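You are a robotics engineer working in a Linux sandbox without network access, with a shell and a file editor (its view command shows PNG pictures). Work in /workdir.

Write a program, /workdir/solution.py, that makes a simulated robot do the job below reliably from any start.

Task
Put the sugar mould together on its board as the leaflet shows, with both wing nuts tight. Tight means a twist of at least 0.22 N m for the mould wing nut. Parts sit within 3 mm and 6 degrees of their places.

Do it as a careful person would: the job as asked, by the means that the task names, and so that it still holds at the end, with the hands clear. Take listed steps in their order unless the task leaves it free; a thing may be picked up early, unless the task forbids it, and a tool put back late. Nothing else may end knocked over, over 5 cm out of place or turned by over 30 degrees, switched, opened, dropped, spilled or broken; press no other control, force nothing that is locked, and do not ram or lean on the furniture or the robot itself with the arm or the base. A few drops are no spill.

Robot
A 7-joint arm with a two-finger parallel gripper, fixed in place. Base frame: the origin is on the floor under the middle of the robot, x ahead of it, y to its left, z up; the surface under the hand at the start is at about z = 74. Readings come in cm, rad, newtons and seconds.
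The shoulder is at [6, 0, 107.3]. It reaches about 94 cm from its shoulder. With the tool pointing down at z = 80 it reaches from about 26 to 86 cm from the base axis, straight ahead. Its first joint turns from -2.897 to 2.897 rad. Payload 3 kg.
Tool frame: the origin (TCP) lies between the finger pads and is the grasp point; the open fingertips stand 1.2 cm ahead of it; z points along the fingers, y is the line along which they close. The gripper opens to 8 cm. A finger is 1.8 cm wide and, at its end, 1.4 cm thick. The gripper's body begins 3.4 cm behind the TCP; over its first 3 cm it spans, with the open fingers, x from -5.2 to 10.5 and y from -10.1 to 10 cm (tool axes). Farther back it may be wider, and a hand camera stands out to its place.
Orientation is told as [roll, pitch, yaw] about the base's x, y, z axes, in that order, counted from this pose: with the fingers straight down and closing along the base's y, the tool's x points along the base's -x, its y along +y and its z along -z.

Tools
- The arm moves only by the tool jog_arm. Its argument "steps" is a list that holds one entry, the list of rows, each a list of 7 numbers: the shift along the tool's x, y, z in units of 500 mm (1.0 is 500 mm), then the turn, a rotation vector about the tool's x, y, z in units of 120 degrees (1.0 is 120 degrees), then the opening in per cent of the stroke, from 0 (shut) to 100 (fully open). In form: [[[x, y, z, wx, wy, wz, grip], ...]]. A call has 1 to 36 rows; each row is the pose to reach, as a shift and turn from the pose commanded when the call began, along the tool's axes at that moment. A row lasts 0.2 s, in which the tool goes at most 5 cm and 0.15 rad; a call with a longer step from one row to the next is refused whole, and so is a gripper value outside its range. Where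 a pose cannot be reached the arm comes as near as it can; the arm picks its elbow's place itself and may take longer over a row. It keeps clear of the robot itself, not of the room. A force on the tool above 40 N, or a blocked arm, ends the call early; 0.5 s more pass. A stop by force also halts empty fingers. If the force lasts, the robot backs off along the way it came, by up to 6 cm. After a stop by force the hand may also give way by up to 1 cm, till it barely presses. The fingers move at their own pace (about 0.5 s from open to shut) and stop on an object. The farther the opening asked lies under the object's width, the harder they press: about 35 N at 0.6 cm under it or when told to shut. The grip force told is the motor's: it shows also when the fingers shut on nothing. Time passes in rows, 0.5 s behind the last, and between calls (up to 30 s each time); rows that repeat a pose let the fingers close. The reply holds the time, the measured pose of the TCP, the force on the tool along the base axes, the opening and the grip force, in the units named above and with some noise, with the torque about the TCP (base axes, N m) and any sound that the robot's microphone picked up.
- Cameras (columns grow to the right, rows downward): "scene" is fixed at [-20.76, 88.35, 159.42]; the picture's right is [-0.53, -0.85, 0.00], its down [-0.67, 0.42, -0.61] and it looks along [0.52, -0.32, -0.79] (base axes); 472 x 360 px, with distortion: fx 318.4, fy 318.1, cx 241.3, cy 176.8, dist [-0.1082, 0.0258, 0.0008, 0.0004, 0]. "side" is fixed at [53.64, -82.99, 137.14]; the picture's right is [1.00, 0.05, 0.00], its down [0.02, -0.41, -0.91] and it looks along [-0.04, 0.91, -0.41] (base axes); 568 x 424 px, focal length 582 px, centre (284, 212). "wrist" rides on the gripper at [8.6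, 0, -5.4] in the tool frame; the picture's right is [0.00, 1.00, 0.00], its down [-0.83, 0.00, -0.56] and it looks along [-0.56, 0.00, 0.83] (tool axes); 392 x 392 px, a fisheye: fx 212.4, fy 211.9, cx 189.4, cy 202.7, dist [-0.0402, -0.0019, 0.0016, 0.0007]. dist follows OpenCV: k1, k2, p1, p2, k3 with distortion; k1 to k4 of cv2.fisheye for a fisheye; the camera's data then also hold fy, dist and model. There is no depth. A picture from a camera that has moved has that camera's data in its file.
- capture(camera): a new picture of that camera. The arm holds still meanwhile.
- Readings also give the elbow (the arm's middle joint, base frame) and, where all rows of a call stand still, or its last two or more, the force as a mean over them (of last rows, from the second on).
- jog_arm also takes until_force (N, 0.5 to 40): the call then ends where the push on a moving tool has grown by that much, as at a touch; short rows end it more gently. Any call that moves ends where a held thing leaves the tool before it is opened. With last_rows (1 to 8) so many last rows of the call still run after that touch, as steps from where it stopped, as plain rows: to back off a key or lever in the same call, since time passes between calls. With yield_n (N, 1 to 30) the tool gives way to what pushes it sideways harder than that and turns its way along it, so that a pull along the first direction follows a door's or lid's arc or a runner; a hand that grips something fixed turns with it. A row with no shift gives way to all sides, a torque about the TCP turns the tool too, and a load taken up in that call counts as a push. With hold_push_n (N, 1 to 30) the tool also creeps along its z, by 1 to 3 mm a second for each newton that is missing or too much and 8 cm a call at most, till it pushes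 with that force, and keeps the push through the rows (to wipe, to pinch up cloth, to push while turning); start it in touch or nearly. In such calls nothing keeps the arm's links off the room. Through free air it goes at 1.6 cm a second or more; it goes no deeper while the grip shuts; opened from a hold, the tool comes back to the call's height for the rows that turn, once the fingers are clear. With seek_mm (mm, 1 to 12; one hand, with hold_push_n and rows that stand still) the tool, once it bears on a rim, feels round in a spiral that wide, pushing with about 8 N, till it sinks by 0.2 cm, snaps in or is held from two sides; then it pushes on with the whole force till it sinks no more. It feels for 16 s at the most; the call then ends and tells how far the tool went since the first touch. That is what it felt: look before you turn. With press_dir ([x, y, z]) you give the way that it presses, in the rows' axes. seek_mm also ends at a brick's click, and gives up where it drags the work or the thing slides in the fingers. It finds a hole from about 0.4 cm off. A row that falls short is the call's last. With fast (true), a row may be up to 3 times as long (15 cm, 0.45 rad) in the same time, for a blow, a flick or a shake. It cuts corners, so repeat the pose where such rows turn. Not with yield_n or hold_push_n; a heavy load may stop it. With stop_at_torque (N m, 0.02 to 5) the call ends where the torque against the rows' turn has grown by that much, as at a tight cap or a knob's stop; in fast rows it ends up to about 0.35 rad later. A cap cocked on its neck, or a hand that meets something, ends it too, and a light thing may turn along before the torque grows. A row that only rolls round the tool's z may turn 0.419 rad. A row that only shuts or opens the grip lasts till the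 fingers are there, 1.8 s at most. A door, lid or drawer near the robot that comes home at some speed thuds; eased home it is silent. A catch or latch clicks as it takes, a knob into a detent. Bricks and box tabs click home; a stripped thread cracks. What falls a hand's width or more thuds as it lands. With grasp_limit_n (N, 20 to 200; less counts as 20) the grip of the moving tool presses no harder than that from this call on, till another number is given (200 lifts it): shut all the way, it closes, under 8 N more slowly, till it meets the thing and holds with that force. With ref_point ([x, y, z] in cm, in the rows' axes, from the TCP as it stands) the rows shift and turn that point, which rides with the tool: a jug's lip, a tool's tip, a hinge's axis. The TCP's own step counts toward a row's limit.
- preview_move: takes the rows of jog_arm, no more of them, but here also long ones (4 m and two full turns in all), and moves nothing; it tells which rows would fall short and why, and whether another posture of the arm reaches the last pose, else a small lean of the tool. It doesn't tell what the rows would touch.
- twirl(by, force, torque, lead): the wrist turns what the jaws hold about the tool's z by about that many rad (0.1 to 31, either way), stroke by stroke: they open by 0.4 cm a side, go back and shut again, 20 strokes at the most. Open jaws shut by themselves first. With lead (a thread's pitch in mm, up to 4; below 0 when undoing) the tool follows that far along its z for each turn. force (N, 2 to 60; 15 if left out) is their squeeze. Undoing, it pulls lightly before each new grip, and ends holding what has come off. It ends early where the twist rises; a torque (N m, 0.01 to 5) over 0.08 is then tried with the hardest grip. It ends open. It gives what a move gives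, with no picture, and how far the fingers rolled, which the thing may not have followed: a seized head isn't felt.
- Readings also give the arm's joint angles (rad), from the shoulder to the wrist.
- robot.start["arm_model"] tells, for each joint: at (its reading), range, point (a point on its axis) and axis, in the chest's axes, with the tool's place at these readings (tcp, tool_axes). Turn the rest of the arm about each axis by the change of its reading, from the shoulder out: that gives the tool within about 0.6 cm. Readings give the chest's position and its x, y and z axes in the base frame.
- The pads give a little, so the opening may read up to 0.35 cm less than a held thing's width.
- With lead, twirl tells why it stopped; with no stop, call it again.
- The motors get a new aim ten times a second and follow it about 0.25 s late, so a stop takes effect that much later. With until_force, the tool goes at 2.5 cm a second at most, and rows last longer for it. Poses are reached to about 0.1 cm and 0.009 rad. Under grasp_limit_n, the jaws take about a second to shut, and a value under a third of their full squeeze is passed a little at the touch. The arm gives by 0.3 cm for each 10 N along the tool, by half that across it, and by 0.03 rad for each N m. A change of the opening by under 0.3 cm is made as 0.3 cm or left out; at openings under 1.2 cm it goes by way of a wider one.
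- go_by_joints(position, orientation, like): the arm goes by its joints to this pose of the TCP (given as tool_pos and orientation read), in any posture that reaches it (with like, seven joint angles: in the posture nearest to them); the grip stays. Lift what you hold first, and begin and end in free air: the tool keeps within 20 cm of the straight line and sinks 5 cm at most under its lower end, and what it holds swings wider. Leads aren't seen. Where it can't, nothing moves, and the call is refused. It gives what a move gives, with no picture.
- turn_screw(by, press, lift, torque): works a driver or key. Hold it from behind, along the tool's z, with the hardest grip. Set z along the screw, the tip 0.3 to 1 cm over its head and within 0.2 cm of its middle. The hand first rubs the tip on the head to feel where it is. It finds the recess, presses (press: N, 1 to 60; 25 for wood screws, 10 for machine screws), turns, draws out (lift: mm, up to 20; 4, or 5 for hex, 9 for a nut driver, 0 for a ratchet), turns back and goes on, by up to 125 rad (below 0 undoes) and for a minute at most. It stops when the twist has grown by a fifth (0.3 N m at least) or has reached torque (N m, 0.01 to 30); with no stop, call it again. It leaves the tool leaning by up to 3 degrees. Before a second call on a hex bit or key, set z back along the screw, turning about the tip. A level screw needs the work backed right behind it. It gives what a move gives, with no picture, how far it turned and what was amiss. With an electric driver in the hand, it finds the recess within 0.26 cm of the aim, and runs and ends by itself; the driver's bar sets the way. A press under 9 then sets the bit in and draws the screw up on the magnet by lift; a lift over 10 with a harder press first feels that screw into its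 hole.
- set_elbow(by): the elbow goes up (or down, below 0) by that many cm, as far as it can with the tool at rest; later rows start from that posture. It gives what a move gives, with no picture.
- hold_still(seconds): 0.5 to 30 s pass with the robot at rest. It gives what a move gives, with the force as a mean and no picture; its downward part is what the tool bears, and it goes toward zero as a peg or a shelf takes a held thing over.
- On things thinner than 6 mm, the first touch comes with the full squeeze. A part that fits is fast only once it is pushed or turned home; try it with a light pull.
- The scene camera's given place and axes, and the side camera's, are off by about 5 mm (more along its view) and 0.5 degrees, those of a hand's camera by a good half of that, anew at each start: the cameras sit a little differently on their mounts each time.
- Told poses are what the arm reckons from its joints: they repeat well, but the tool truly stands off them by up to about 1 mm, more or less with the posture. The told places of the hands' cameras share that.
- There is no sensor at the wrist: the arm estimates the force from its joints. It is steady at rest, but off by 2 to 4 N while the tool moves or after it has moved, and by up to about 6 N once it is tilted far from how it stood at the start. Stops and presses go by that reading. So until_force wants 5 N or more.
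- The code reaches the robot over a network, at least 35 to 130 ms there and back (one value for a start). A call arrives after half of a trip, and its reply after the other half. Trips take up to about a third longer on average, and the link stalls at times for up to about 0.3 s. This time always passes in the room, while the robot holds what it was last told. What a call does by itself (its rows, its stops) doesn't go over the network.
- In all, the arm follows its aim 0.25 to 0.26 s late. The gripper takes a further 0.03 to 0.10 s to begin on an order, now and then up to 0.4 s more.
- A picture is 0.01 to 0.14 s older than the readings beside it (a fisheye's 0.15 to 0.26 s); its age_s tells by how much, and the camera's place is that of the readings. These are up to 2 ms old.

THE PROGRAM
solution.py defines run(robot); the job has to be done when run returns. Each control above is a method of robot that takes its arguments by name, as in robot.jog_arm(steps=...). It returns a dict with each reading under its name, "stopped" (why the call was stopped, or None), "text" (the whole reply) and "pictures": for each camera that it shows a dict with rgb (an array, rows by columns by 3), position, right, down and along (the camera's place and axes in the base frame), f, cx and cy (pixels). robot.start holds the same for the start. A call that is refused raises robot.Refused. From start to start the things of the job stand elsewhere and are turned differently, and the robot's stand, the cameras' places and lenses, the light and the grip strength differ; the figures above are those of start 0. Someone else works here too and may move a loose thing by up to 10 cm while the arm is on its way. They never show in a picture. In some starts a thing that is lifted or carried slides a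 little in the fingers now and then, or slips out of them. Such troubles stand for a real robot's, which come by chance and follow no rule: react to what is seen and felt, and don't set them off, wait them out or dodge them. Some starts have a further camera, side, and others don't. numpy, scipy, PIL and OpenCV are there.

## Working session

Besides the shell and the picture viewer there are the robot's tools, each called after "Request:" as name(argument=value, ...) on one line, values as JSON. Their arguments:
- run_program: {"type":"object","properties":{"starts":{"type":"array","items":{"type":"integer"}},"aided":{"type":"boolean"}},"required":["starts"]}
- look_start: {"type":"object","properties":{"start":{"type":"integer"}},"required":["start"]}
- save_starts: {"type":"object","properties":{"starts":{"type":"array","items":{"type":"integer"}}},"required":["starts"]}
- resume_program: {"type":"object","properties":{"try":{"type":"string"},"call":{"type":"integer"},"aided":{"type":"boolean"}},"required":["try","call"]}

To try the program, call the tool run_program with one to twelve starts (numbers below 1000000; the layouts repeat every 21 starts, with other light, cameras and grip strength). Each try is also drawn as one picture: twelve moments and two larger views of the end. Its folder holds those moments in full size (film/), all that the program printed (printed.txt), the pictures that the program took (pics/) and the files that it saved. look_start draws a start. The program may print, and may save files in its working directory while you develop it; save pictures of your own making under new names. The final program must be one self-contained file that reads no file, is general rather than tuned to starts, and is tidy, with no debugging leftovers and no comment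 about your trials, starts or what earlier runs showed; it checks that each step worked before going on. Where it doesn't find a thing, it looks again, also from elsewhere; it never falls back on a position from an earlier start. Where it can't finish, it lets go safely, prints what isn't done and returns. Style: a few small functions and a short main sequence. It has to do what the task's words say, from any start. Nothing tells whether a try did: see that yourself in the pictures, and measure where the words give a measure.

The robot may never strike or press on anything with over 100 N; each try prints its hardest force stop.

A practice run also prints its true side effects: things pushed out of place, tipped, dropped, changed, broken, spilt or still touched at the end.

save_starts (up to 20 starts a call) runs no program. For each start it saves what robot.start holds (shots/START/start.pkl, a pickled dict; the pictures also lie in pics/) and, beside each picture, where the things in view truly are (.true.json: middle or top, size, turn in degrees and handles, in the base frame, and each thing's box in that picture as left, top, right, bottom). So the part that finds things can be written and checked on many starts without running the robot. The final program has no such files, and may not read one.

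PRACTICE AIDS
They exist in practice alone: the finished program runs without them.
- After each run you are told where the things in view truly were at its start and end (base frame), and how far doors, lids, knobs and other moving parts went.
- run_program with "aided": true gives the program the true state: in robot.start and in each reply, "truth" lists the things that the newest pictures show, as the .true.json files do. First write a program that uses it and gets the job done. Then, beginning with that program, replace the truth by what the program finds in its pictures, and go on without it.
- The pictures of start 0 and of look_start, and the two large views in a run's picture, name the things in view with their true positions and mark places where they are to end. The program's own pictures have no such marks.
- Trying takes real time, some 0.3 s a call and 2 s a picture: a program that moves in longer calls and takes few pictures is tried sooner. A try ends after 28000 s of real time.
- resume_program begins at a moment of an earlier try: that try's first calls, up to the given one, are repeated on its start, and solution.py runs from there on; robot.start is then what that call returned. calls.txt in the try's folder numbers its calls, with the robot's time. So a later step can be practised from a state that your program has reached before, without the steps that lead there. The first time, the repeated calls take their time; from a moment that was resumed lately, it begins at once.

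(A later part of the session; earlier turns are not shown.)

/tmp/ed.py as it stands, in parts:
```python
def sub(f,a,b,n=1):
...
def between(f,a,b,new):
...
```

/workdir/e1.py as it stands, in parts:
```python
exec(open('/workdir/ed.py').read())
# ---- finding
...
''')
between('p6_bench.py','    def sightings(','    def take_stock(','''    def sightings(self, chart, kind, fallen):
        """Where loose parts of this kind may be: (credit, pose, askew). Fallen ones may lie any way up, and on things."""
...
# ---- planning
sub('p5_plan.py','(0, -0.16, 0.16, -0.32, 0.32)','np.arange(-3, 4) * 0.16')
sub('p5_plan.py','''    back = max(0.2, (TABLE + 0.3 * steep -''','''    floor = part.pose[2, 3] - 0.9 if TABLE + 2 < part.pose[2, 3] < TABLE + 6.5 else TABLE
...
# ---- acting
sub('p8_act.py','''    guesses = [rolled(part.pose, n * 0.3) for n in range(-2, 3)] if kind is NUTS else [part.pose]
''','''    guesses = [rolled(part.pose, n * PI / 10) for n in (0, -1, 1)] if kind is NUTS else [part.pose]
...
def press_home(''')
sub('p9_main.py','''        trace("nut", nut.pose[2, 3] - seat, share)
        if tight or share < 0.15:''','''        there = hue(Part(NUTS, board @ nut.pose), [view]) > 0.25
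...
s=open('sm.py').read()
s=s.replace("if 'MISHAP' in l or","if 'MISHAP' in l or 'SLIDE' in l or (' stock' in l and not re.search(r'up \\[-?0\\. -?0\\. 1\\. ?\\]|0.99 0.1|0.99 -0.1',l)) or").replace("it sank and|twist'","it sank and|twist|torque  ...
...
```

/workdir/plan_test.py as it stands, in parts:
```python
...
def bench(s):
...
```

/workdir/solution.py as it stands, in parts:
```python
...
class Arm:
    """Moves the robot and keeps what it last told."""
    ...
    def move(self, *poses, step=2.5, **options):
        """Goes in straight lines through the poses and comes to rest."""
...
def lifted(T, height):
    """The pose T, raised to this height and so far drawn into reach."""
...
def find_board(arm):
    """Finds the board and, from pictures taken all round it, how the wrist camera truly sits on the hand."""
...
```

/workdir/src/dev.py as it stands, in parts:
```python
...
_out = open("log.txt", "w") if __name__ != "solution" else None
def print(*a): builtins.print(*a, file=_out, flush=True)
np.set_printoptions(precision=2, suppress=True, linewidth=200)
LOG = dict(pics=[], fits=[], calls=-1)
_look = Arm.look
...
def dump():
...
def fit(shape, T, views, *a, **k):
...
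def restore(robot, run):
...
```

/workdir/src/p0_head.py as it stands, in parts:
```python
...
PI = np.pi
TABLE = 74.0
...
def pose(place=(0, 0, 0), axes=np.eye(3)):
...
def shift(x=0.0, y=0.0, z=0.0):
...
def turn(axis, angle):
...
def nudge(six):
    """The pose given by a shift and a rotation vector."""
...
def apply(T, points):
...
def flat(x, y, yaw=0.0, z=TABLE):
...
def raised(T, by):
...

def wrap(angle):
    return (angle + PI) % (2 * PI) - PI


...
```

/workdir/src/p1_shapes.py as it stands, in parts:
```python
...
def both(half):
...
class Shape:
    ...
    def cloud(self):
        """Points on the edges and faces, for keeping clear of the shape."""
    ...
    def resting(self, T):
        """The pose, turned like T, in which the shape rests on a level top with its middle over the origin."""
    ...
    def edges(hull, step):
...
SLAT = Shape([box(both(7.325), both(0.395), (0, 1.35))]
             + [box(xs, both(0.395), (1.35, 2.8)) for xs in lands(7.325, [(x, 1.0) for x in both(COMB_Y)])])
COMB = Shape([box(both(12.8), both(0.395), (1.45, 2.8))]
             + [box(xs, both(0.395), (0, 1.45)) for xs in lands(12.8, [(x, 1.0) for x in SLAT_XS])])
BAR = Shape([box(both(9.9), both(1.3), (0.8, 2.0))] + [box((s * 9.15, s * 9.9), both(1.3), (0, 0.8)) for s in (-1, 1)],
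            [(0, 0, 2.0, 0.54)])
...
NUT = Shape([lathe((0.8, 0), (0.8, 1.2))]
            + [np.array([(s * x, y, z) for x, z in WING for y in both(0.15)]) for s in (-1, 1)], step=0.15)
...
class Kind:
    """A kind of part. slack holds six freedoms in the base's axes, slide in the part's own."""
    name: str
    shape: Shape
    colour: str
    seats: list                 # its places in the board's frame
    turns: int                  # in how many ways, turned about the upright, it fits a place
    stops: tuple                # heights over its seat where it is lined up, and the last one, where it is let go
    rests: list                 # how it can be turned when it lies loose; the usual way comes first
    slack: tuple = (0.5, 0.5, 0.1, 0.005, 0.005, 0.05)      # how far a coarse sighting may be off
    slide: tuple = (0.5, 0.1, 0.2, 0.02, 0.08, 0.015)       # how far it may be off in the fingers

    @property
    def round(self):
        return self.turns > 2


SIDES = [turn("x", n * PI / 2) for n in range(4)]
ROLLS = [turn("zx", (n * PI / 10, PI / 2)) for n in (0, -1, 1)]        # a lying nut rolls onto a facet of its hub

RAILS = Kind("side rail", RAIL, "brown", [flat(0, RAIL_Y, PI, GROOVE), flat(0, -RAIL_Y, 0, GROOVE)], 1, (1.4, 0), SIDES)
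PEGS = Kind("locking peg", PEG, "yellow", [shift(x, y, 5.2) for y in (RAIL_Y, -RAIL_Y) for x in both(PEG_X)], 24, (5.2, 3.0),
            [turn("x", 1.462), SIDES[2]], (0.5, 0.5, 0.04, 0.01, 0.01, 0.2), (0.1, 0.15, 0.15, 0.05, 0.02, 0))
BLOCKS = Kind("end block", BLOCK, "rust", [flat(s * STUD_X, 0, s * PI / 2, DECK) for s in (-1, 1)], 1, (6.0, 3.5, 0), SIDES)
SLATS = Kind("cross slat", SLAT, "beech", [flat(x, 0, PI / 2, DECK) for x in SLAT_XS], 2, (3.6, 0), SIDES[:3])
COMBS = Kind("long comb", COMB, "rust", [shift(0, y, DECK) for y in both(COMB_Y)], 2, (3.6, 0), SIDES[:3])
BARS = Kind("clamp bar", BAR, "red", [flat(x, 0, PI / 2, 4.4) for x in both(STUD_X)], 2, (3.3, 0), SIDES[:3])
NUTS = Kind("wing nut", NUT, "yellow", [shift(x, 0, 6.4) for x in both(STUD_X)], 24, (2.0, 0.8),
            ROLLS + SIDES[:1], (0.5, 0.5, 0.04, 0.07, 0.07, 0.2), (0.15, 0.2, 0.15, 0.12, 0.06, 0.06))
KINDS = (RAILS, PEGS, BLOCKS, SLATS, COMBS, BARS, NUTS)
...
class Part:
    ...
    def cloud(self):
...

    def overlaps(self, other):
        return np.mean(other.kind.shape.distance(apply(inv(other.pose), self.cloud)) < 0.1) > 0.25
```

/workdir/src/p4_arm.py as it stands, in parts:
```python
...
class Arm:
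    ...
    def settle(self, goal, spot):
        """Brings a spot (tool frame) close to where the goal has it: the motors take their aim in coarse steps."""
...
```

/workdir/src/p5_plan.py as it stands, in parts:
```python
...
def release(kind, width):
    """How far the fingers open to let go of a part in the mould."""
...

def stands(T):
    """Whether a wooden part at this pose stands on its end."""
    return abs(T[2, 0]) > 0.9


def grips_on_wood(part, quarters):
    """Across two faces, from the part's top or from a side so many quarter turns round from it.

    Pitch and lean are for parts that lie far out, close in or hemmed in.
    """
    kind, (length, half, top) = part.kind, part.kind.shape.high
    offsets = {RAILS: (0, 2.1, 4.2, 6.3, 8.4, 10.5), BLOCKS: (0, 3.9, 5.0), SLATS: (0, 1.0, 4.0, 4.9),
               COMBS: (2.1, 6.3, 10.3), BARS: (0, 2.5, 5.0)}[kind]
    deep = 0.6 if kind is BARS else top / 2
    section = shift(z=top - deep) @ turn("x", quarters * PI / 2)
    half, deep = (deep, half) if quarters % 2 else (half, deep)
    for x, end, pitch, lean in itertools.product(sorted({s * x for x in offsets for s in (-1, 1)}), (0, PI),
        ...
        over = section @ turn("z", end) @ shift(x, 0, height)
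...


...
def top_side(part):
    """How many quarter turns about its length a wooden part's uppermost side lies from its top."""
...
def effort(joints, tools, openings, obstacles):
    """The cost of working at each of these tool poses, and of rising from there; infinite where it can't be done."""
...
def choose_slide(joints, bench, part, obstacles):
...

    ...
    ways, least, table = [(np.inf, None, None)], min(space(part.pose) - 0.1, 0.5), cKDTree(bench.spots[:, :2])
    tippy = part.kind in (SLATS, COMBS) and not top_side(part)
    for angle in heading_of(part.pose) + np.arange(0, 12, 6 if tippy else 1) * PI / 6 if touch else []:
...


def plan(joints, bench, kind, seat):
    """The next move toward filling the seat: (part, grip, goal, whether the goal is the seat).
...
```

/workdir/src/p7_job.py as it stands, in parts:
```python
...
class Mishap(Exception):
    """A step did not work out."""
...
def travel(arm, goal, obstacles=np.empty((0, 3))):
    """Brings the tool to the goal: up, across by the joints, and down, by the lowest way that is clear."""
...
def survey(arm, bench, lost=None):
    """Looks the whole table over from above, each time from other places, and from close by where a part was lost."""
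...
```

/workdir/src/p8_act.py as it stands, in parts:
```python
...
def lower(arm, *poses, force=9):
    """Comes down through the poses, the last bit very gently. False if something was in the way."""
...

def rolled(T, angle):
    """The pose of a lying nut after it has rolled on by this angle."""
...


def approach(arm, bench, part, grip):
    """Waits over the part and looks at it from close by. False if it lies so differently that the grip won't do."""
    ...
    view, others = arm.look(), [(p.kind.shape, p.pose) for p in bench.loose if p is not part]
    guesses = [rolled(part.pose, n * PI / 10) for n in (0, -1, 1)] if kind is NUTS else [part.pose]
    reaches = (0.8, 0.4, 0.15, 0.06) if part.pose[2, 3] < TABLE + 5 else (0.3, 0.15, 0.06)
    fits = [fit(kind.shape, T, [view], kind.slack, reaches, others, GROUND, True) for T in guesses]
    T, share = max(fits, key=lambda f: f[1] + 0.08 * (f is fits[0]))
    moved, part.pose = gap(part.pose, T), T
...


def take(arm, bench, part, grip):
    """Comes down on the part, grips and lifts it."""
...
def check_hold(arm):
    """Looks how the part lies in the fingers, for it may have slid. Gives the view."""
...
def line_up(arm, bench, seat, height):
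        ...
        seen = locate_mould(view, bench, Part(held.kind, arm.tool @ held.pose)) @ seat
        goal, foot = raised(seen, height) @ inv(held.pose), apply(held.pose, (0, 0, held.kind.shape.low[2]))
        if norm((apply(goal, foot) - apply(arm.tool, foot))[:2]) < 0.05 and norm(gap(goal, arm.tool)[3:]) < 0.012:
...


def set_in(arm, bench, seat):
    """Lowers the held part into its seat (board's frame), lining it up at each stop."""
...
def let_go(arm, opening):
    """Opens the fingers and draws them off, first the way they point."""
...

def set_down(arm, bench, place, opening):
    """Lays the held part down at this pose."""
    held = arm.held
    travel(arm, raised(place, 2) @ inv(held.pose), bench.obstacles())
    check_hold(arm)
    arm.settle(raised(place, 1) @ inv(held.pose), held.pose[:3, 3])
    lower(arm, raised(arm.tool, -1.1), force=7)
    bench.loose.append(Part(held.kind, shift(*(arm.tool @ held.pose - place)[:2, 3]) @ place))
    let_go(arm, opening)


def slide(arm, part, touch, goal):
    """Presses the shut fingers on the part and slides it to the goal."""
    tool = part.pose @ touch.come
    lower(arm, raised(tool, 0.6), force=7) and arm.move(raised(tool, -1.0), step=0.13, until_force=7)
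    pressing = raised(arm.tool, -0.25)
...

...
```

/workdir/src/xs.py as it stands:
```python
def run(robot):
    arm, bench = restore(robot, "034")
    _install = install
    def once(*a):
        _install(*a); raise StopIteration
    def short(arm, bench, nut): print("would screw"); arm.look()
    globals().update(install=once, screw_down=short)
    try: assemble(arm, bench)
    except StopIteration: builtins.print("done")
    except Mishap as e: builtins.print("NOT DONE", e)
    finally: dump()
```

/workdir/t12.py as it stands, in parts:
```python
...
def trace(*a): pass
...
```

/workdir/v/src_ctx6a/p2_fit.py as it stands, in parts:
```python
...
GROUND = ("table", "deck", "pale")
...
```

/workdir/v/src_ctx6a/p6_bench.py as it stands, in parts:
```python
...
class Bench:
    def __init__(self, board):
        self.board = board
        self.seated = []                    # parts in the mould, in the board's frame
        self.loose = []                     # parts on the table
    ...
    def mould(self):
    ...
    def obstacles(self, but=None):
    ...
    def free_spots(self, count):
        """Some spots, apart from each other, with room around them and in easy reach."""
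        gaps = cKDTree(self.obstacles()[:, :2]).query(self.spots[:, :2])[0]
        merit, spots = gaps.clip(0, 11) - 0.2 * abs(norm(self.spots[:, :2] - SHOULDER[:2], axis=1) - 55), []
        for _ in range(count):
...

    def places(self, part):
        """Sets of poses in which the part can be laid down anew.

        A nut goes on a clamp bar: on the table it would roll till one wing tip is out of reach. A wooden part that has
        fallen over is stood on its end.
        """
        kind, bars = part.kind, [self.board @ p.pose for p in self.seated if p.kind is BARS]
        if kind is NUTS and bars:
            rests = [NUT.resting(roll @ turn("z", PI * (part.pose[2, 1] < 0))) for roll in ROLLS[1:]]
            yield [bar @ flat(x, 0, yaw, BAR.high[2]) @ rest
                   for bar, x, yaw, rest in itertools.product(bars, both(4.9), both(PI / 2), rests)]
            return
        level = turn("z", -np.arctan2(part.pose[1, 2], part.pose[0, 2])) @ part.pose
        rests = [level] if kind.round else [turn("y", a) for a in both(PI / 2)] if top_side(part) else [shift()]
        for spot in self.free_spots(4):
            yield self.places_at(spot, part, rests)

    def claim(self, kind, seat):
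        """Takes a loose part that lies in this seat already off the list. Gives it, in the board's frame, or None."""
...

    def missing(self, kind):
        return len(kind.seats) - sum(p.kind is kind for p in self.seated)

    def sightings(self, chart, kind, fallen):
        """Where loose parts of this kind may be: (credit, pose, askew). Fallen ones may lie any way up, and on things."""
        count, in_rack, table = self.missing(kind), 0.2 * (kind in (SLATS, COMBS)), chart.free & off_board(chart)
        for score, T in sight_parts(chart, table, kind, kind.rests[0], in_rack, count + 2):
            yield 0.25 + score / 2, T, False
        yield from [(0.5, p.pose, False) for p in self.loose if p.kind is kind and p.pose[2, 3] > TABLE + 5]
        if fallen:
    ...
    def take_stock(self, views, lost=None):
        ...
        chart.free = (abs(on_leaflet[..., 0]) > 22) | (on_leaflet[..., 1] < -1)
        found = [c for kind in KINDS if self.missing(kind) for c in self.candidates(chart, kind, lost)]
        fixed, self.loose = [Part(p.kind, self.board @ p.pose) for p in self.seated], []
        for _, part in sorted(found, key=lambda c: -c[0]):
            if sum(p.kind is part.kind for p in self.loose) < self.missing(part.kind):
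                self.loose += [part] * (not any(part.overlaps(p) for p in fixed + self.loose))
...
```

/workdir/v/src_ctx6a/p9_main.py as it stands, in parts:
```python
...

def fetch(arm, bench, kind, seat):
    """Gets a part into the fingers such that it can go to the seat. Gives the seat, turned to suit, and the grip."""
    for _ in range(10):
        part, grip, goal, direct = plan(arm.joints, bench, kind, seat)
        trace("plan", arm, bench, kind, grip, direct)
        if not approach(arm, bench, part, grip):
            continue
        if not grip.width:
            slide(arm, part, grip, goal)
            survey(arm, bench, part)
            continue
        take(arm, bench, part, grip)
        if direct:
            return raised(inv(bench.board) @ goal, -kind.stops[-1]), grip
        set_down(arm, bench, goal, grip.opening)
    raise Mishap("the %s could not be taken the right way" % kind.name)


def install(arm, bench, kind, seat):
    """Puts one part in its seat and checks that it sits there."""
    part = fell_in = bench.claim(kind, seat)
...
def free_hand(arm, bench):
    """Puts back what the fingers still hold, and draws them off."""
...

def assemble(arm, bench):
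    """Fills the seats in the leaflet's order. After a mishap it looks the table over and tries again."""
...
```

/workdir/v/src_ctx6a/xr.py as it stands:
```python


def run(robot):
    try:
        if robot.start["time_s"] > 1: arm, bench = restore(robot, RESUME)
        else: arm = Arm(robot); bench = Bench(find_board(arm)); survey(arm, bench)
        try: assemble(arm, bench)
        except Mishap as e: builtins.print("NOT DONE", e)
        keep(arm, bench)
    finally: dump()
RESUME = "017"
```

```bash
cd /workdir; cp -r src v/src_ctx7a; cat > /tmp/e.py <<'EOF'
exec(open('/workdir/ed.py').read())
sub('p0_head.py','''def wrap(angle):''','''def tipped(T, turning, foot):
    """The pose T, turned by a rotation vector about the point foot."""
    return nudge(np.r_[foot, turning]) @ shift(*-foot) @ T


def stands(T):
    """Whether a wooden part at this pose stands on its end."""
    return abs(T[2, 0]) > 0.9


def wrap(angle):''')
between('p5_plan.py','def stands(T):','def grips_on_wood','')
sub('p1_shapes.py','''        return self.turns > 2
''','''        return self.turns > 2

    @property
    def thin(self):
        return self.shape in (SLAT, COMB)
''')
sub('p1_shapes.py','''    def overlaps(self, other):''','''    @property
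    def foot(self):
        """The point under its middle, level with its lowest corner."""
        return np.r_[apply(self.pose, self.kind.shape.middle)[:2], self.cloud[:, 2].min()]

    def settlings(self):
        """Its pose, and those into which it may have rolled or tipped."""
        T, axis, down = self.pose, self.pose[:3, 2], np.array([0, 0, -0.8])
        if self.kind is not NUTS:
            return [T] + [tipped(T, lean * axis, self.foot) for lean in both(0.055) if self.kind.thin and stands(T)]
        rolled = [tipped(T, n * PI / 10 * axis, T[:3, 3] + down) for n in (0, -1, 1)]
        return rolled + [tipped(U, 0.8 * np.cross(axis, down), apply(U, (0, 0, 1.2)) + down) for U in rolled if T[2, 3] > TABLE + 5]

    def overlaps(self, other):''')
between('p8_act.py','def rolled(T, angle):','def approach','')
sub('p8_act.py','''    guesses = [rolled(part.pose, n * PI / 10) for n in (0, -1, 1)] if kind is NUTS else [part.pose]
''','')
sub('p8_act.py','''    fits = [fit(kind.shape, T, [view], kind.slack, reaches, others, GROUND, True) for T in guesses]
''','''    slack = np.maximum(kind.slack, np.array([0, 0, 0, 0.02, 0.02, 0]) * (not kind.round and stands(part.pose)))
    fits = [fit(kind.shape, T, [view], slack, reaches, others, GROUND, True) for T in part.settlings()]
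''')
sub('p8_act.py','''apply(held.pose, (0, 0, held.kind.shape.low[2]))''','''apply(held.pose @ inv(seen), Part(held.kind, seen).foot)''')
between('p8_act.py','def set_down(','def slide(','''def set_down(arm, bench, place, opening):
    """Lays the held part down at this pose. A thin part that is to stand on its end goes into a notch of the mould."""
    held = arm.held
    if held.kind.thin and stands(place):
        set_in(arm, bench, inv(bench.board) @ place)
    else:
        travel(arm, raised(place, 2) @ inv(held.pose), bench.obstacles())
        check_hold(arm)
        arm.settle(raised(place, 1) @ inv(held.pose), held.pose[:3, 3])
        lower(arm, raised(arm.tool, -1.3), force=7)
    bench.loose.append(Part(held.kind, shift(*(arm.tool @ held.pose - place)[:2, 3]) @ place))
    let_go(arm, opening)


''')
sub('p5_plan.py','''    tippy = part.kind in (SLATS, COMBS) and not top_side(part)''','''    tippy = part.kind.thin and not top_side(part)''')
sub('p6_bench.py','0.2 * (kind in (SLATS, COMBS))','0.2 * kind.thin')
between('p6_bench.py','    def places(self, part):','        level = turn(','''    def places(self, part):
        """Sets of poses in which the part can be laid down anew.

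        A nut goes on a clamp bar: on the table it would roll till one wing tip is out of reach. A wooden part that has
        fallen over is stood on its end; a thin one needs the notch of an empty seat to keep it up.
        """
        kind, bars = part.kind, [self.board @ p.pose for p in self.seated if p.kind is BARS]
        if kind is NUTS and bars:
            rests = [NUT.resting(roll @ turn("z", PI * (part.pose[2, 1] < 0))) for roll in ROLLS[1:]]
            yield [bar @ flat(x, 0, yaw, BAR.high[2]) @ rest
                   for bar, x, yaw, rest in itertools.product(bars, both(4.9), both(PI / 2), rests)]
            return
        if kind.thin and top_side(part):
            rests = [kind.shape.resting(turn("yz", a)) for a in itertools.product(both(PI / 2), (0, PI))]
            for seat in self.vacant(kind):
                yield [self.board @ seat @ shift(x) @ rest for x in both(kind.shape.high[0] - 1.4) for rest in rests]
            return
''')
sub('p6_bench.py','''    def missing(self, kind):
        return len(kind.seats) - sum(p.kind is kind for p in self.seated)
''','''    def vacant(self, kind):
        return kind.seats[sum(p.kind is kind for p in self.seated):]
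''')
sub('p6_bench.py','count, in_rack, table = self.missing(kind),','count, in_rack, table = len(self.vacant(kind)),')
sub('p6_bench.py','for kind in KINDS if self.missing(kind) for','for kind in KINDS if self.vacant(kind) for')
sub('p6_bench.py','< self.missing(part.kind):','< len(self.vacant(part.kind)):')
sub('p6_bench.py','''[(0.5, p.pose, False) for p in self.loose if p.kind is kind and p.pose[2, 3] > TABLE + 5]''',
 '''[(0.5, T, False) for p in self.loose if p.kind is kind and p.pose[2, 3] > TABLE + 5 for T in p.settlings()]''')
sub('p6_bench.py','''        gaps = cKDTree(self.obstacles()[:, :2]).query(self.spots[:, :2])[0]
''','''        edges = ConvexHull(self.spots[:, :2]).equations
        inland = -(self.spots[:, :2] @ edges[:, :2].T + edges[:, 2]).max(1)
        gaps = np.minimum(cKDTree(self.obstacles()[:, :2]).query(self.spots[:, :2])[0], inland + 4)
''')
between('p9_main.py','def fetch(','def install(','''def fetch(arm, bench, kind, seat):
    """Gets a part into the fingers such that it can go to the seat. Gives the seat, turned to suit, and the grip."""
    for _ in range(10):
        part, grip, goal, direct = plan(arm.joints, bench, kind, seat)
        trace("plan", arm, bench, kind, grip, direct)
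        if not approach(arm, bench, part, grip):
            continue
        if not grip.width:
            slide(arm, part, grip, goal)
            survey(arm, bench, part)
            continue
        take(arm, bench, part, grip)
        if direct:
            goal = best_turn(arm, bench, goal) if kind.round else goal
            return raised(inv(bench.board) @ goal, -kind.stops[-1]), grip
        set_down(arm, bench, goal, release(kind, grip.width))
    raise Mishap("the %s could not be taken the right way" % kind.name)


''')
sub('p9_main.py','''def fetch(''','''def best_turn(arm, bench, goal):
    """The goal of a round part, turned about the upright to suit how the part has come to lie in the fingers."""
    kind = arm.held.kind
    goals = np.array([goal @ turn("z", 2 * PI * i / kind.turns) for i in range(kind.turns)])
    costs = effort(arm.joints, goals @ inv(arm.held.pose), [release(kind, arm.opening)] * kind.turns, bench.obstacles())
    if np.isinf(costs.min()):
        raise Mishap("the %s lies too far askew in the fingers" % kind.name)
    return goals[costs.argmin()]


def fetch(''')
between('p9_main.py','def assemble(','','''def fill(arm, bench, kind, seat):
    """Installs a part. After a mishap it frees the hand, looks the table over and tries again."""
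    lost = None
    for tries_left in range(7, -1, -1):
        try:
            if lost:
                survey(arm, bench, lost)
            return install(arm, bench, kind, seat)
        except (Mishap, arm.robot.Refused) as mishap:
            trace("mishap", arm, mishap)
            lost = Part(kind, arm.tool @ arm.held.pose if arm.held else shift(*arm.tool[:3, 3]))
            free_hand(arm, bench)
            if not tries_left:
                raise


def assemble(arm, bench):
    """Fills the seats in the leaflet's order."""
    for kind in KINDS:
        for seat in bench.vacant(kind):
            fill(arm, bench, kind, seat)
''')
EOF
python /tmp/e.py; grep -n "missing" src/p*.py *.py; cat t12.py; cat show.py; grep -n "call" runs/034_start29/log.txt | tail -22
```

```text
dv.py:10:            def __missing__(s,k):
e1.py:14:        count, in_rack, table = self.missing(kind), 0.2 * (kind in (SLATS, COMBS)), chart.free & off_board(chart)
e1.py:44:sub('p6_bench.py','    def missing(','''    def claim(self, kind, seat):
e1.py:53:    def missing(''')
e1.py:201:        for seat in kind.seats[-bench.missing(kind):] if bench.missing(kind) else []:
plan_test.py:9:        for seat in k.seats[len(k.seats)-b.missing(k):]:
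solution.py:920:    def missing(self, kind):
solution.py:925:        count, in_rack, table = self.missing(kind), 0.2 * (kind in (SLATS, COMBS)), chart.free & off_board(chart)
solution.py:951:        found = [c for kind in KINDS if self.missing(kind) for c in self.candidates(chart, kind, lost)]
solution.py:954:            if sum(p.kind is part.kind for p in self.loose) < self.missing(part.kind):
solution.py:1344:        for seat in kind.seats[-bench.missing(kind):] if bench.missing(kind) else []:
t12.py:6:    kind=[k for k in KINDS if b.missing(k)][0]; t0=time.time()
t12.py:8:        p,g,goal,direct=plan(J,b,kind,kind.seats[-b.missing(kind)]); T=p.pose@g.hold; U=goal@g.hold
t8.py:9:    b.take_stock(V,sus and Part(sus,b.board)); print(a,'%.0fs'%(time.process_time()-t),len(b.loose),'of',sum(b.missing(k) for k in KINDS),'min merit %.2f'%min(m for m,p in C if p in b.loose))
"t12.py RUN:time ... : offline plan from the logged state nearest after that time"
exec(open('t1.py').read())
def trace(*a): pass
for a in sys.argv[1:]:
    r,t=a.split(':'); SS=pickle.load(open(glob.glob("runs/%s/log.pkl"%r)[0],"rb"))["states"]; i=min(range(len(SS)),key=lambda i:abs(SS[i]['t']-float(t))); b=state(r,i)
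    kind=[k for k in KINDS if b.missing(k)][0]; t0=time.time()
    try:
        p,g,goal,direct=plan(J,b,kind,kind.seats[-b.missing(kind)]); T=p.pose@g.hold; U=goal@g.hold
        print(a,i,kind.name,'direct' if direct else 'relay' if g.width else 'SLIDE','cost %.1f w %.1f'%(g.cost,g.width),'at',apply(inv(b.board),p.pose[:3,3]).round(1),'r %.0f'%norm(p.pose[:2,3]-SHOULDER[:2]),'pick z',T[:3,2].round(2),'set',U[:3,3].round(1),U[:3,2].round(2),'%.1fs'%(time.time()-t0))
    except Mishap as e: print(a,i,e,[(apply(inv(b.board),p.pose[:3,3]).round(1),'r %.0f'%norm(p.pose[:2,3]-SHOULDER[:2])) for p in b.loose if p.kind is kind])
"show.py run i j k ... [w=cm] : logged pictures with the fits drawn on"
exec(open('d2.py').read())
run=sys.argv[1]; P=load(run); L=pickle.load(open(glob.glob(f'runs/{run}/log.pkl')[0],'rb')); opt=dict(a.split('=') for a in sys.argv[2:] if '=' in a); ims=[]
S=dict(BOARD=BOARD,RAIL=RAIL,BLOCK=BLOCK,SLAT=SLAT,COMB=COMB,BAR=BAR,PEG=PEG,NUT=NUT)
I=[int(a) for a in sys.argv[2:] if '=' not in a]; z=float(opt.get('z',1.3))
for i in I:
    v=views([P[i]],P[i]['mount'])[0]; F=[f for f in L['fits'] if f['pic']==i and f['name'] in S] if opt.get('fit','1')=='1' else []
    if 'w' in opt:
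        c=F[0]['T'][:3,3] if F and 'tcp' not in opt else apply(v.tool,(0,0,float(opt.get('tcp',2))))
        ims.append(crop(v,c,float(opt['w']),int(300*z),items=[(S[f['name']],f['T']) for f in F]))
    else:
        im=cv2.resize(gam(P[i]['rgb'][:330]),None,fx=z,fy=z,interpolation=cv2.INTER_CUBIC)
        for f in F:
            sh=S[f['name']]
            for x,y in (v.project(apply(f['T'],sh.points[outline(v,sh,f['T'])]))+.5)*z-.5: cv2.circle(im,(int(x*16),int(y*16)),12,(0,255,255),-1,cv2.LINE_AA,4)
        ims.append(im)
sheet(ims,int(opt.get('c',3)),labels=I)
170:cross slat cost 0.3 t 668.4 direct w 0.79 2.3 [0.  0.  2.5] [ 0.  0. -1.] call 445
186:cross slat cost 0.7 t 703.1 direct w 0.79 2.3 [0.  0.  2.6] [-0.2   0.   -0.98] call 470
199:cross slat cost 0.7 t 738.4 RELAY w 2.8 4.3 [0.   1.08 1.4 ] [-0.2  -0.98  0.  ] call 493
204:cross slat cost 1.8 t 777.2 direct w 0.79 2.3 [ 1.  -0.   2.8] [-0.56  0.   -0.83] call 513
206:MISHAP the arm was stopped on its way 786.2 [61.11 34.39 94.89] 2.3 call 516
209:cross slat cost 0.3 t 842.6 RELAY w 2.8 4.3 [0.  0.9 1.4] [ 0. -1.  0.] call 571
214:cross slat cost 1.8 t 908.5 direct w 0.79 2.3 [ 1.  -0.   2.8] [-0.56  0.   -0.83] call 595
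216:MISHAP the arm was stopped on its way 917.0 [ 64.78  -4.94 100.21] 2.3 call 597
219:cross slat cost 0.6 t 976.2 RELAY w 2.8 4.3 [-1.   0.9  1.4] [ 0. -1.  0.] call 652
224:cross slat cost 1.4 t 1044.7 direct w 0.79 2.3 [-1.   0.   2.7] [ 0.39  0.   -0.92] call 675
226:MISHAP the cross slat is no longer where it was 1057.3 [51.61 38.4  82.26] 2.32 call 681
228:cross slat cost 0.6 t 1115.6 RELAY w 2.8 4.3 [1.  0.9 1.4] [ 0. -1.  0.] call 736
233:cross slat cost 1.8 t 1179.6 direct w 0.79 2.3 [ 1.  -0.   2.8] [-0.56  0.   -0.83] call 757
235:MISHAP the arm was stopped on its way 1188.2 [ 64.79  -4.91 100.29] 2.32 call 759
238:cross slat cost 1.8 t 1251.0 direct w 0.79 2.3 [ 1.  -0.   2.8] [-0.56  0.   -0.83] call 814
240:MISHAP the arm was stopped on its way 1290.1 [65.92 -3.86 94.98] 2.32 call 817
243:cross slat cost 1.8 t 1352.3 direct w 0.79 2.3 [ 1.  -0.   2.8] [-0.56  0.   -0.83] call 872
245:MISHAP the arm was stopped on its way 1394.1 [65.98 -3.73 94.71] 2.3 call 875
248:cross slat cost 1.8 t 1454.8 direct w 0.79 2.3 [ 1.  -0.   2.8] [-0.56  0.   -0.83] call 930
250:MISHAP the arm was stopped on its way 1496.5 [66.23 -4.02 89.99] 2.32 call 933
253:cross slat cost 1.8 t 1559.2 direct w 0.79 2.3 [ 1.  -0.   2.8] [-0.56  0.   -0.83] call 988
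255:MISHAP the arm was stopped on its way 1598.5 [65.95 -3.82 95.08] 2.28 call 991
```

```bash
cd /workdir; sed -i 's/k.seats\[len(k.seats)-b.missing(k):\]/b.vacant(k)/' plan_test.py; sed -i 's/kind.seats\[-b.missing(kind)\]/b.vacant(kind)[0]/; s/b.missing(k)\]/b.vacant(k)]/' t12.py; sed -i 's/b.missing(k)/len(b.vacant(k))/' t8.py; cat t1.py | head -20; sh mk.sh src/dev.py src/xs.py; python t12.py 034_start29:738.4 034_start29:842.6 034_start29:976
```

```text
exec(open('d2.py').read())
st=pickle.load(open('shots/0/start.pkl','rb'))
J=Joints(st)
def state(run,i):
    S = pickle.load(open(glob.glob("/workdir/runs/%s/log.pkl" % run)[0], "rb"))["states"][i]
    bench = Bench(S["board"]); bench.others, bench.spots = S["others"], S["spots"]
    bench.loose, bench.seated = ([Part(KINDS[k], T) for k, T in S[n]] for n in ("loose", "seated"))
    return bench
if sys.argv[0]=='t1.py':
  for s in (43,49,51,44,45,55,42):
    b=state('017_start%d'%s,-1)
    for seat in NUTS.seats:
        p,g,goal,direct=plan(J,b,NUTS,seat); T=p.pose@g.hold; U=goal@g.hold
        print(s,direct,'%.1f'%g.cost,'pick z,x',T[2,2].round(2),T[2,0].round(2),'set',(inv(b.board)@U)[:3,2].round(2),U[2,0].round(2)); b.loose.remove(p)
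034_start29:738.4 14 cross slat relay cost 1.0 w 2.8 at [55.7 -7.5  0.4] r 56 pick z [ 0.07  0.19 -0.98] set [30.5 34.1 84.8] [-0.69  0.69 -0.2 ] 7.1s
034_start29:842.6 16 cross slat relay cost 1.0 w 2.8 at [28.6  9.6  0.4] r 58 pick z [ 0.13  0.15 -0.98] set [30.5 34.1 84.8] [-0.69  0.69 -0.2 ] 7.1s
034_start29:976 18 cross slat relay cost 1.0 w 2.8 at [51.5 -6.5  0.4] r 54 pick z [ 0.01  0.2  -0.98] set [28.9 35.6 84.8] [ 0.69 -0.69 -0.2 ] 6.6s
```

Request:
resume_program(try="034_start29", call=493)

```text
start 29: the program ran to its end; ended at 836 s after 62 calls; force stops 0; side effects: none; picture: runs/044_start29/film.png
truly, at the start (base frame, cm): side rail middle [7.9, 61.6, 75.6], turned 44.0 degrees; end block middle [49.7, 30.9, 75.4], turned 87.0 degrees; long comb middle [-2.8, 70.2, 75.8], turned 48.0 degrees; red clamp bar middle [7.0, 40.8, 75.0], turned 48.0 degrees; side rail middle [4.4, 64.6, 75.6], turned 45.0 degrees; end block middle [68.7, 30.0, 75.4], turned 154.0 degrees; long comb middle [0.0, 81.9, 75.4], turned 52.0 degrees; red clamp bar middle [24.9, 24.4, 75.0], turned 39.0 degrees; cross slat middle [39.4, 18.9, 75.8], turned -45.0 degrees; cross slat middle [42.2, 16.1, 75.8], turned -45.0 degrees; cross slat middle [39.3, 4.1, 75.4], turned 45.0 degrees; cross slat middle [62.2, 0.2, 75.4], turned -22.0 degrees; cross slat middle [50.7, 7.6, 75.8], turned -45.0 degrees; yellow locking peg middle [58.8, 8.2, 74.7], turned -140.0 degrees; yellow locking peg middle [50.8, 48.6, 74.7], turned 109.0 degrees; yellow locking peg middle [70.5, 17.5, 74.7], turned 90.0 degrees
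truly, at the end (base frame, cm): side rail middle [22.3, 39.3, 77.6], turned -45.0 degrees; end block middle [37.4, 35.4, 77.8], turned 135.0 degrees; long comb middle [-2.8, 70.2, 75.8], turned 48.0 degrees; red clamp bar middle [7.0, 40.8, 75.0], turned 48.0 degrees; side rail middle [33.6, 50.5, 77.6], turned 135.0 degrees; end block middle [18.5, 54.4, 77.8], turned -45.0 degrees; long comb middle [0.0, 81.9, 75.4], turned 52.0 degrees; red clamp bar middle [24.9, 24.4, 75.0], turned 39.0 degrees; cross slat middle [27.8, 44.9, 77.8], turned -45.0 degrees; cross slat middle [25.0, 47.8, 77.8], turned -45.0 degrees; cross slat middle [30.8, 41.9, 77.8], turned 135.0 degrees; cross slat middle [33.9, 39.0, 77.8], turned 135.0 degrees; cross slat middle [21.9, 50.8, 77.8], turned -45.0 degrees; yellow locking peg middle [17.9, 43.7, 77.9], turned -105.0 degrees; yellow locking peg middle [26.8, 34.8, 77.9], turned -120.0 degrees; yellow locking peg middle [37.9, 46.1, 77.9], turned -104.0 degrees
done
```

```bash
cd /workdir; cut -c1-170 runs/044_start29/log.txt
```

```text
cross slat cost 1.0 t 738.5 RELAY w 2.8 4.3 [1.   1.08 1.4 ] [-0.2  -0.98  0.  ] call 0
    #0 approach SLAT 0.93 [-0.09 -0.03 -0.01] [ 0 -1 -3]
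    !! t=755.1 stopped in row 21: the force on the tool changed by as much as was ask [] [-0.7, 0.4, 0.7] 4.32
    reached [ 0.1   0.01 -0.02] [-0.7, 0.4, 0.7]
    #1 take SLAT 0.84 [-0.03  0.04  0.02] [-2 -2 -2]
    #2 check_hold SLAT 0.93 [-0.17 -0.25  0.  ] [10 -1 25]
    #2 check_hold SLAT 0.19 [-0.01 -0.02  0.  ] [ 1  0 -1]
    #2 locate_mould MOULD 0.78 [0.03 0.05 0.04] [ 1 -2  0]
    #3 check_hold SLAT 0.87 [-0.02 -0.01 -0.  ] [-1  0  1]
    #3 check_hold SLAT 0.87 [-0.01 -0.   -0.  ] [0 0 1]
    #3 locate_mould MOULD 0.78 [0.05 0.05 0.03] [ 0 -1  0]
    #4 check_hold SLAT 0.88 [-0.01 -0.   -0.  ] [0 0 0]
    #4 check_hold SLAT 0.88 [-0. -0. -0.] [0 0 0]
    #4 locate_mould MOULD 0.78 [0.06 0.04 0.04] [ 0 -1  0]
    down -0.10 [-0.1   0.03  0.03 -2.63  3.61 -2.16]
cross slat cost 1.0 t 787.6 direct w 0.79 2.3 [ 1.  -0.   2.6] [-0.2   0.   -0.98] call 30
    #5 approach SLAT 0.83 [ 0.03 -0.01 -0.01] [-7  0  2]
    #5 approach SLAT 0.21 [ 0.    0.05 -0.05] [ -3  -1 -17]
    #5 approach SLAT 0.19 [-0.01 -0.02 -0.04] [10 -4 14]
    reached [-0.04  0.06 -0.06] [0.5, 0.6, -1.1]
    #6 take SLAT 0.92 [-0.04 -0.02  0.  ] [ 1  0 -2]
    #7 check_hold SLAT 0.85 [ 0.01 -0.02  0.  ] [0 0 2]
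    #7 check_hold SLAT 0.85 [ 0.01 -0.02 -0.  ] [1 0 2]
    #7 locate_mould MOULD 0.73 [ 0.05 -0.02  0.05] [-1  0  4]
    #8 check_hold SLAT 0.86 [-0.02 -0.01 -0.01] [-4  2  1]
    #8 check_hold SLAT 0.88 [ 0. -0.  0.] [-1  0  1]
    #8 locate_mould MOULD 0.74 [ 0.04 -0.    0.03] [-1  0  3]
    #9 check_hold SLAT 0.89 [-0.03 -0.01 -0.01] [-2  3  0]
    #9 check_hold SLAT 0.85 [-0. -0. -0.] [-1  0  0]
    #9 locate_mould MOULD 0.72 [0.05 0.01 0.02] [-1  0  3]
    down -0.01 [ 0.02 -0.02 -0.01 -5.36 -0.15  2.91]
    #10 locate_mould MOULD 0.75 [ 0.02 -0.01  0.03] [-2  1  3]
    #10 inspect SLAT 0.94 [ 0.03 -0.02 -0.01] [1 0 3]
    seat [ 0.03 -0.02 -0.01  0.73 -0.35  3.26] 0.94
```

View /workdir/runs/044_start29/film.png

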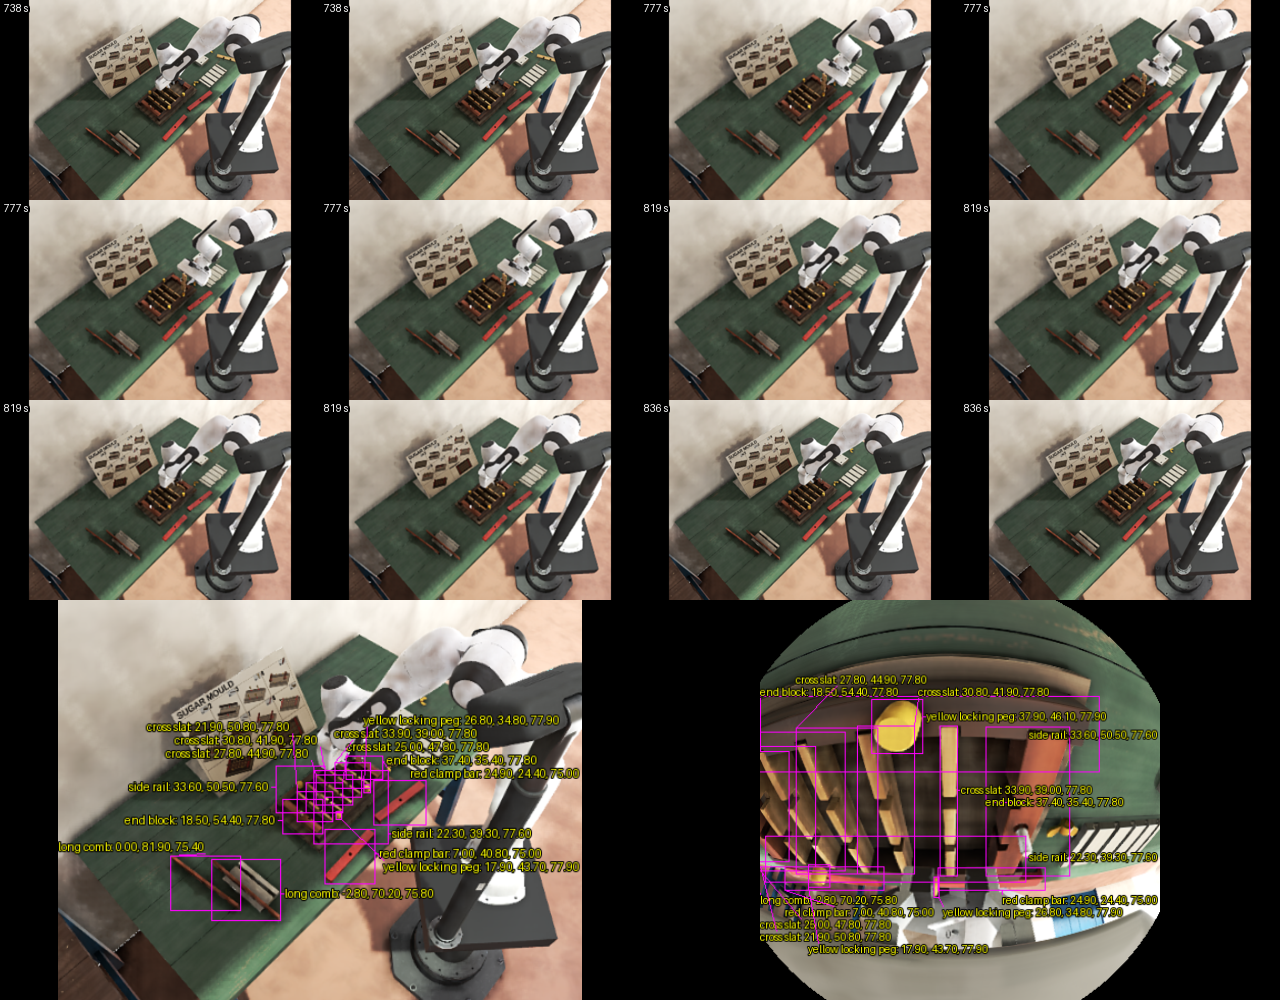

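```bash
cd /workdir; cat >> src/p9_main.py <<'EOF'


def run(robot):
    arm, bench = Arm(robot), Bench()
    try:
        bench.board = find_board(arm)
        survey(arm, bench)
        assemble(arm, bench)
        print("The mould is put together and both wing nuts are tight.")
    except (Mishap, robot.Refused) as mishap:
        left = ["%d x %s" % (len(bench.vacant(kind)), kind.name) for kind in KINDS if bench.vacant(kind)]
        print("Not done, because %s. Still to be fitted: %s." % (mishap, ", ".join(left)))
    arm.move(lifted(arm.tool, TABLE + 30))
EOF
python - <<'EOF'
exec(open('/workdir/ed.py').read())
sub('p6_bench.py','''    def __init__(self, board):
        self.board = board
''','''    def __init__(self):
        self.board = None                   # its pose
''')
sub('dev.py','bench = Bench(S["board"]); bench.others','bench = Bench(); bench.board = S["board"]; bench.others')
sub('dev.py','def print(*a): builtins.print(*a, file=_out, flush=True)','''def print(*a):
    builtins.print(*a, file=_out, flush=True)
    if str(a[0]).startswith("Not done"): builtins.print(*a)''')
open('/workdir/src/xr.py','w').write('''

_run = run
def run(robot):
    try:
        if robot.start["time_s"] < 1: return _run(robot)
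        arm, bench = restore(robot, RESUME)
        try: assemble(arm, bench)
        except Mishap as e: builtins.print("NOT DONE", e)
    finally: dump()
RESUME = "045"
''')
EOF
grep -n "Bench(" *.py | grep -v solution.py | cut -c1-140; sed -i 's/bench = Bench(S\["board"\]);/bench = Bench(); bench.board = S["board"];/' t1.py; sh mk.sh src/dev.py src/xr.py; python -c "import ast;ast.parse(open('solution.py').read())"
```

```text
find_test.py:8:    m=V[0].mount; b=Bench(T); t0=time.time(); b.take_stock(views(Ps,m)); tr=truth(s); e=[]; flip=0
plan_test.py:4:    B,o,L=F[s]; b=Bench(B); b.others=o; b.loose=[Part(KINDS[k],T) for k,T in L]
t1.py:6:    bench = Bench(S["board"]); bench.others, bench.spots = S["others"], S["spots"]
t4.py:7:bench=Bench(b['board']); bench.take_stock(V); rss('stock'); print(len(bench.loose))
```

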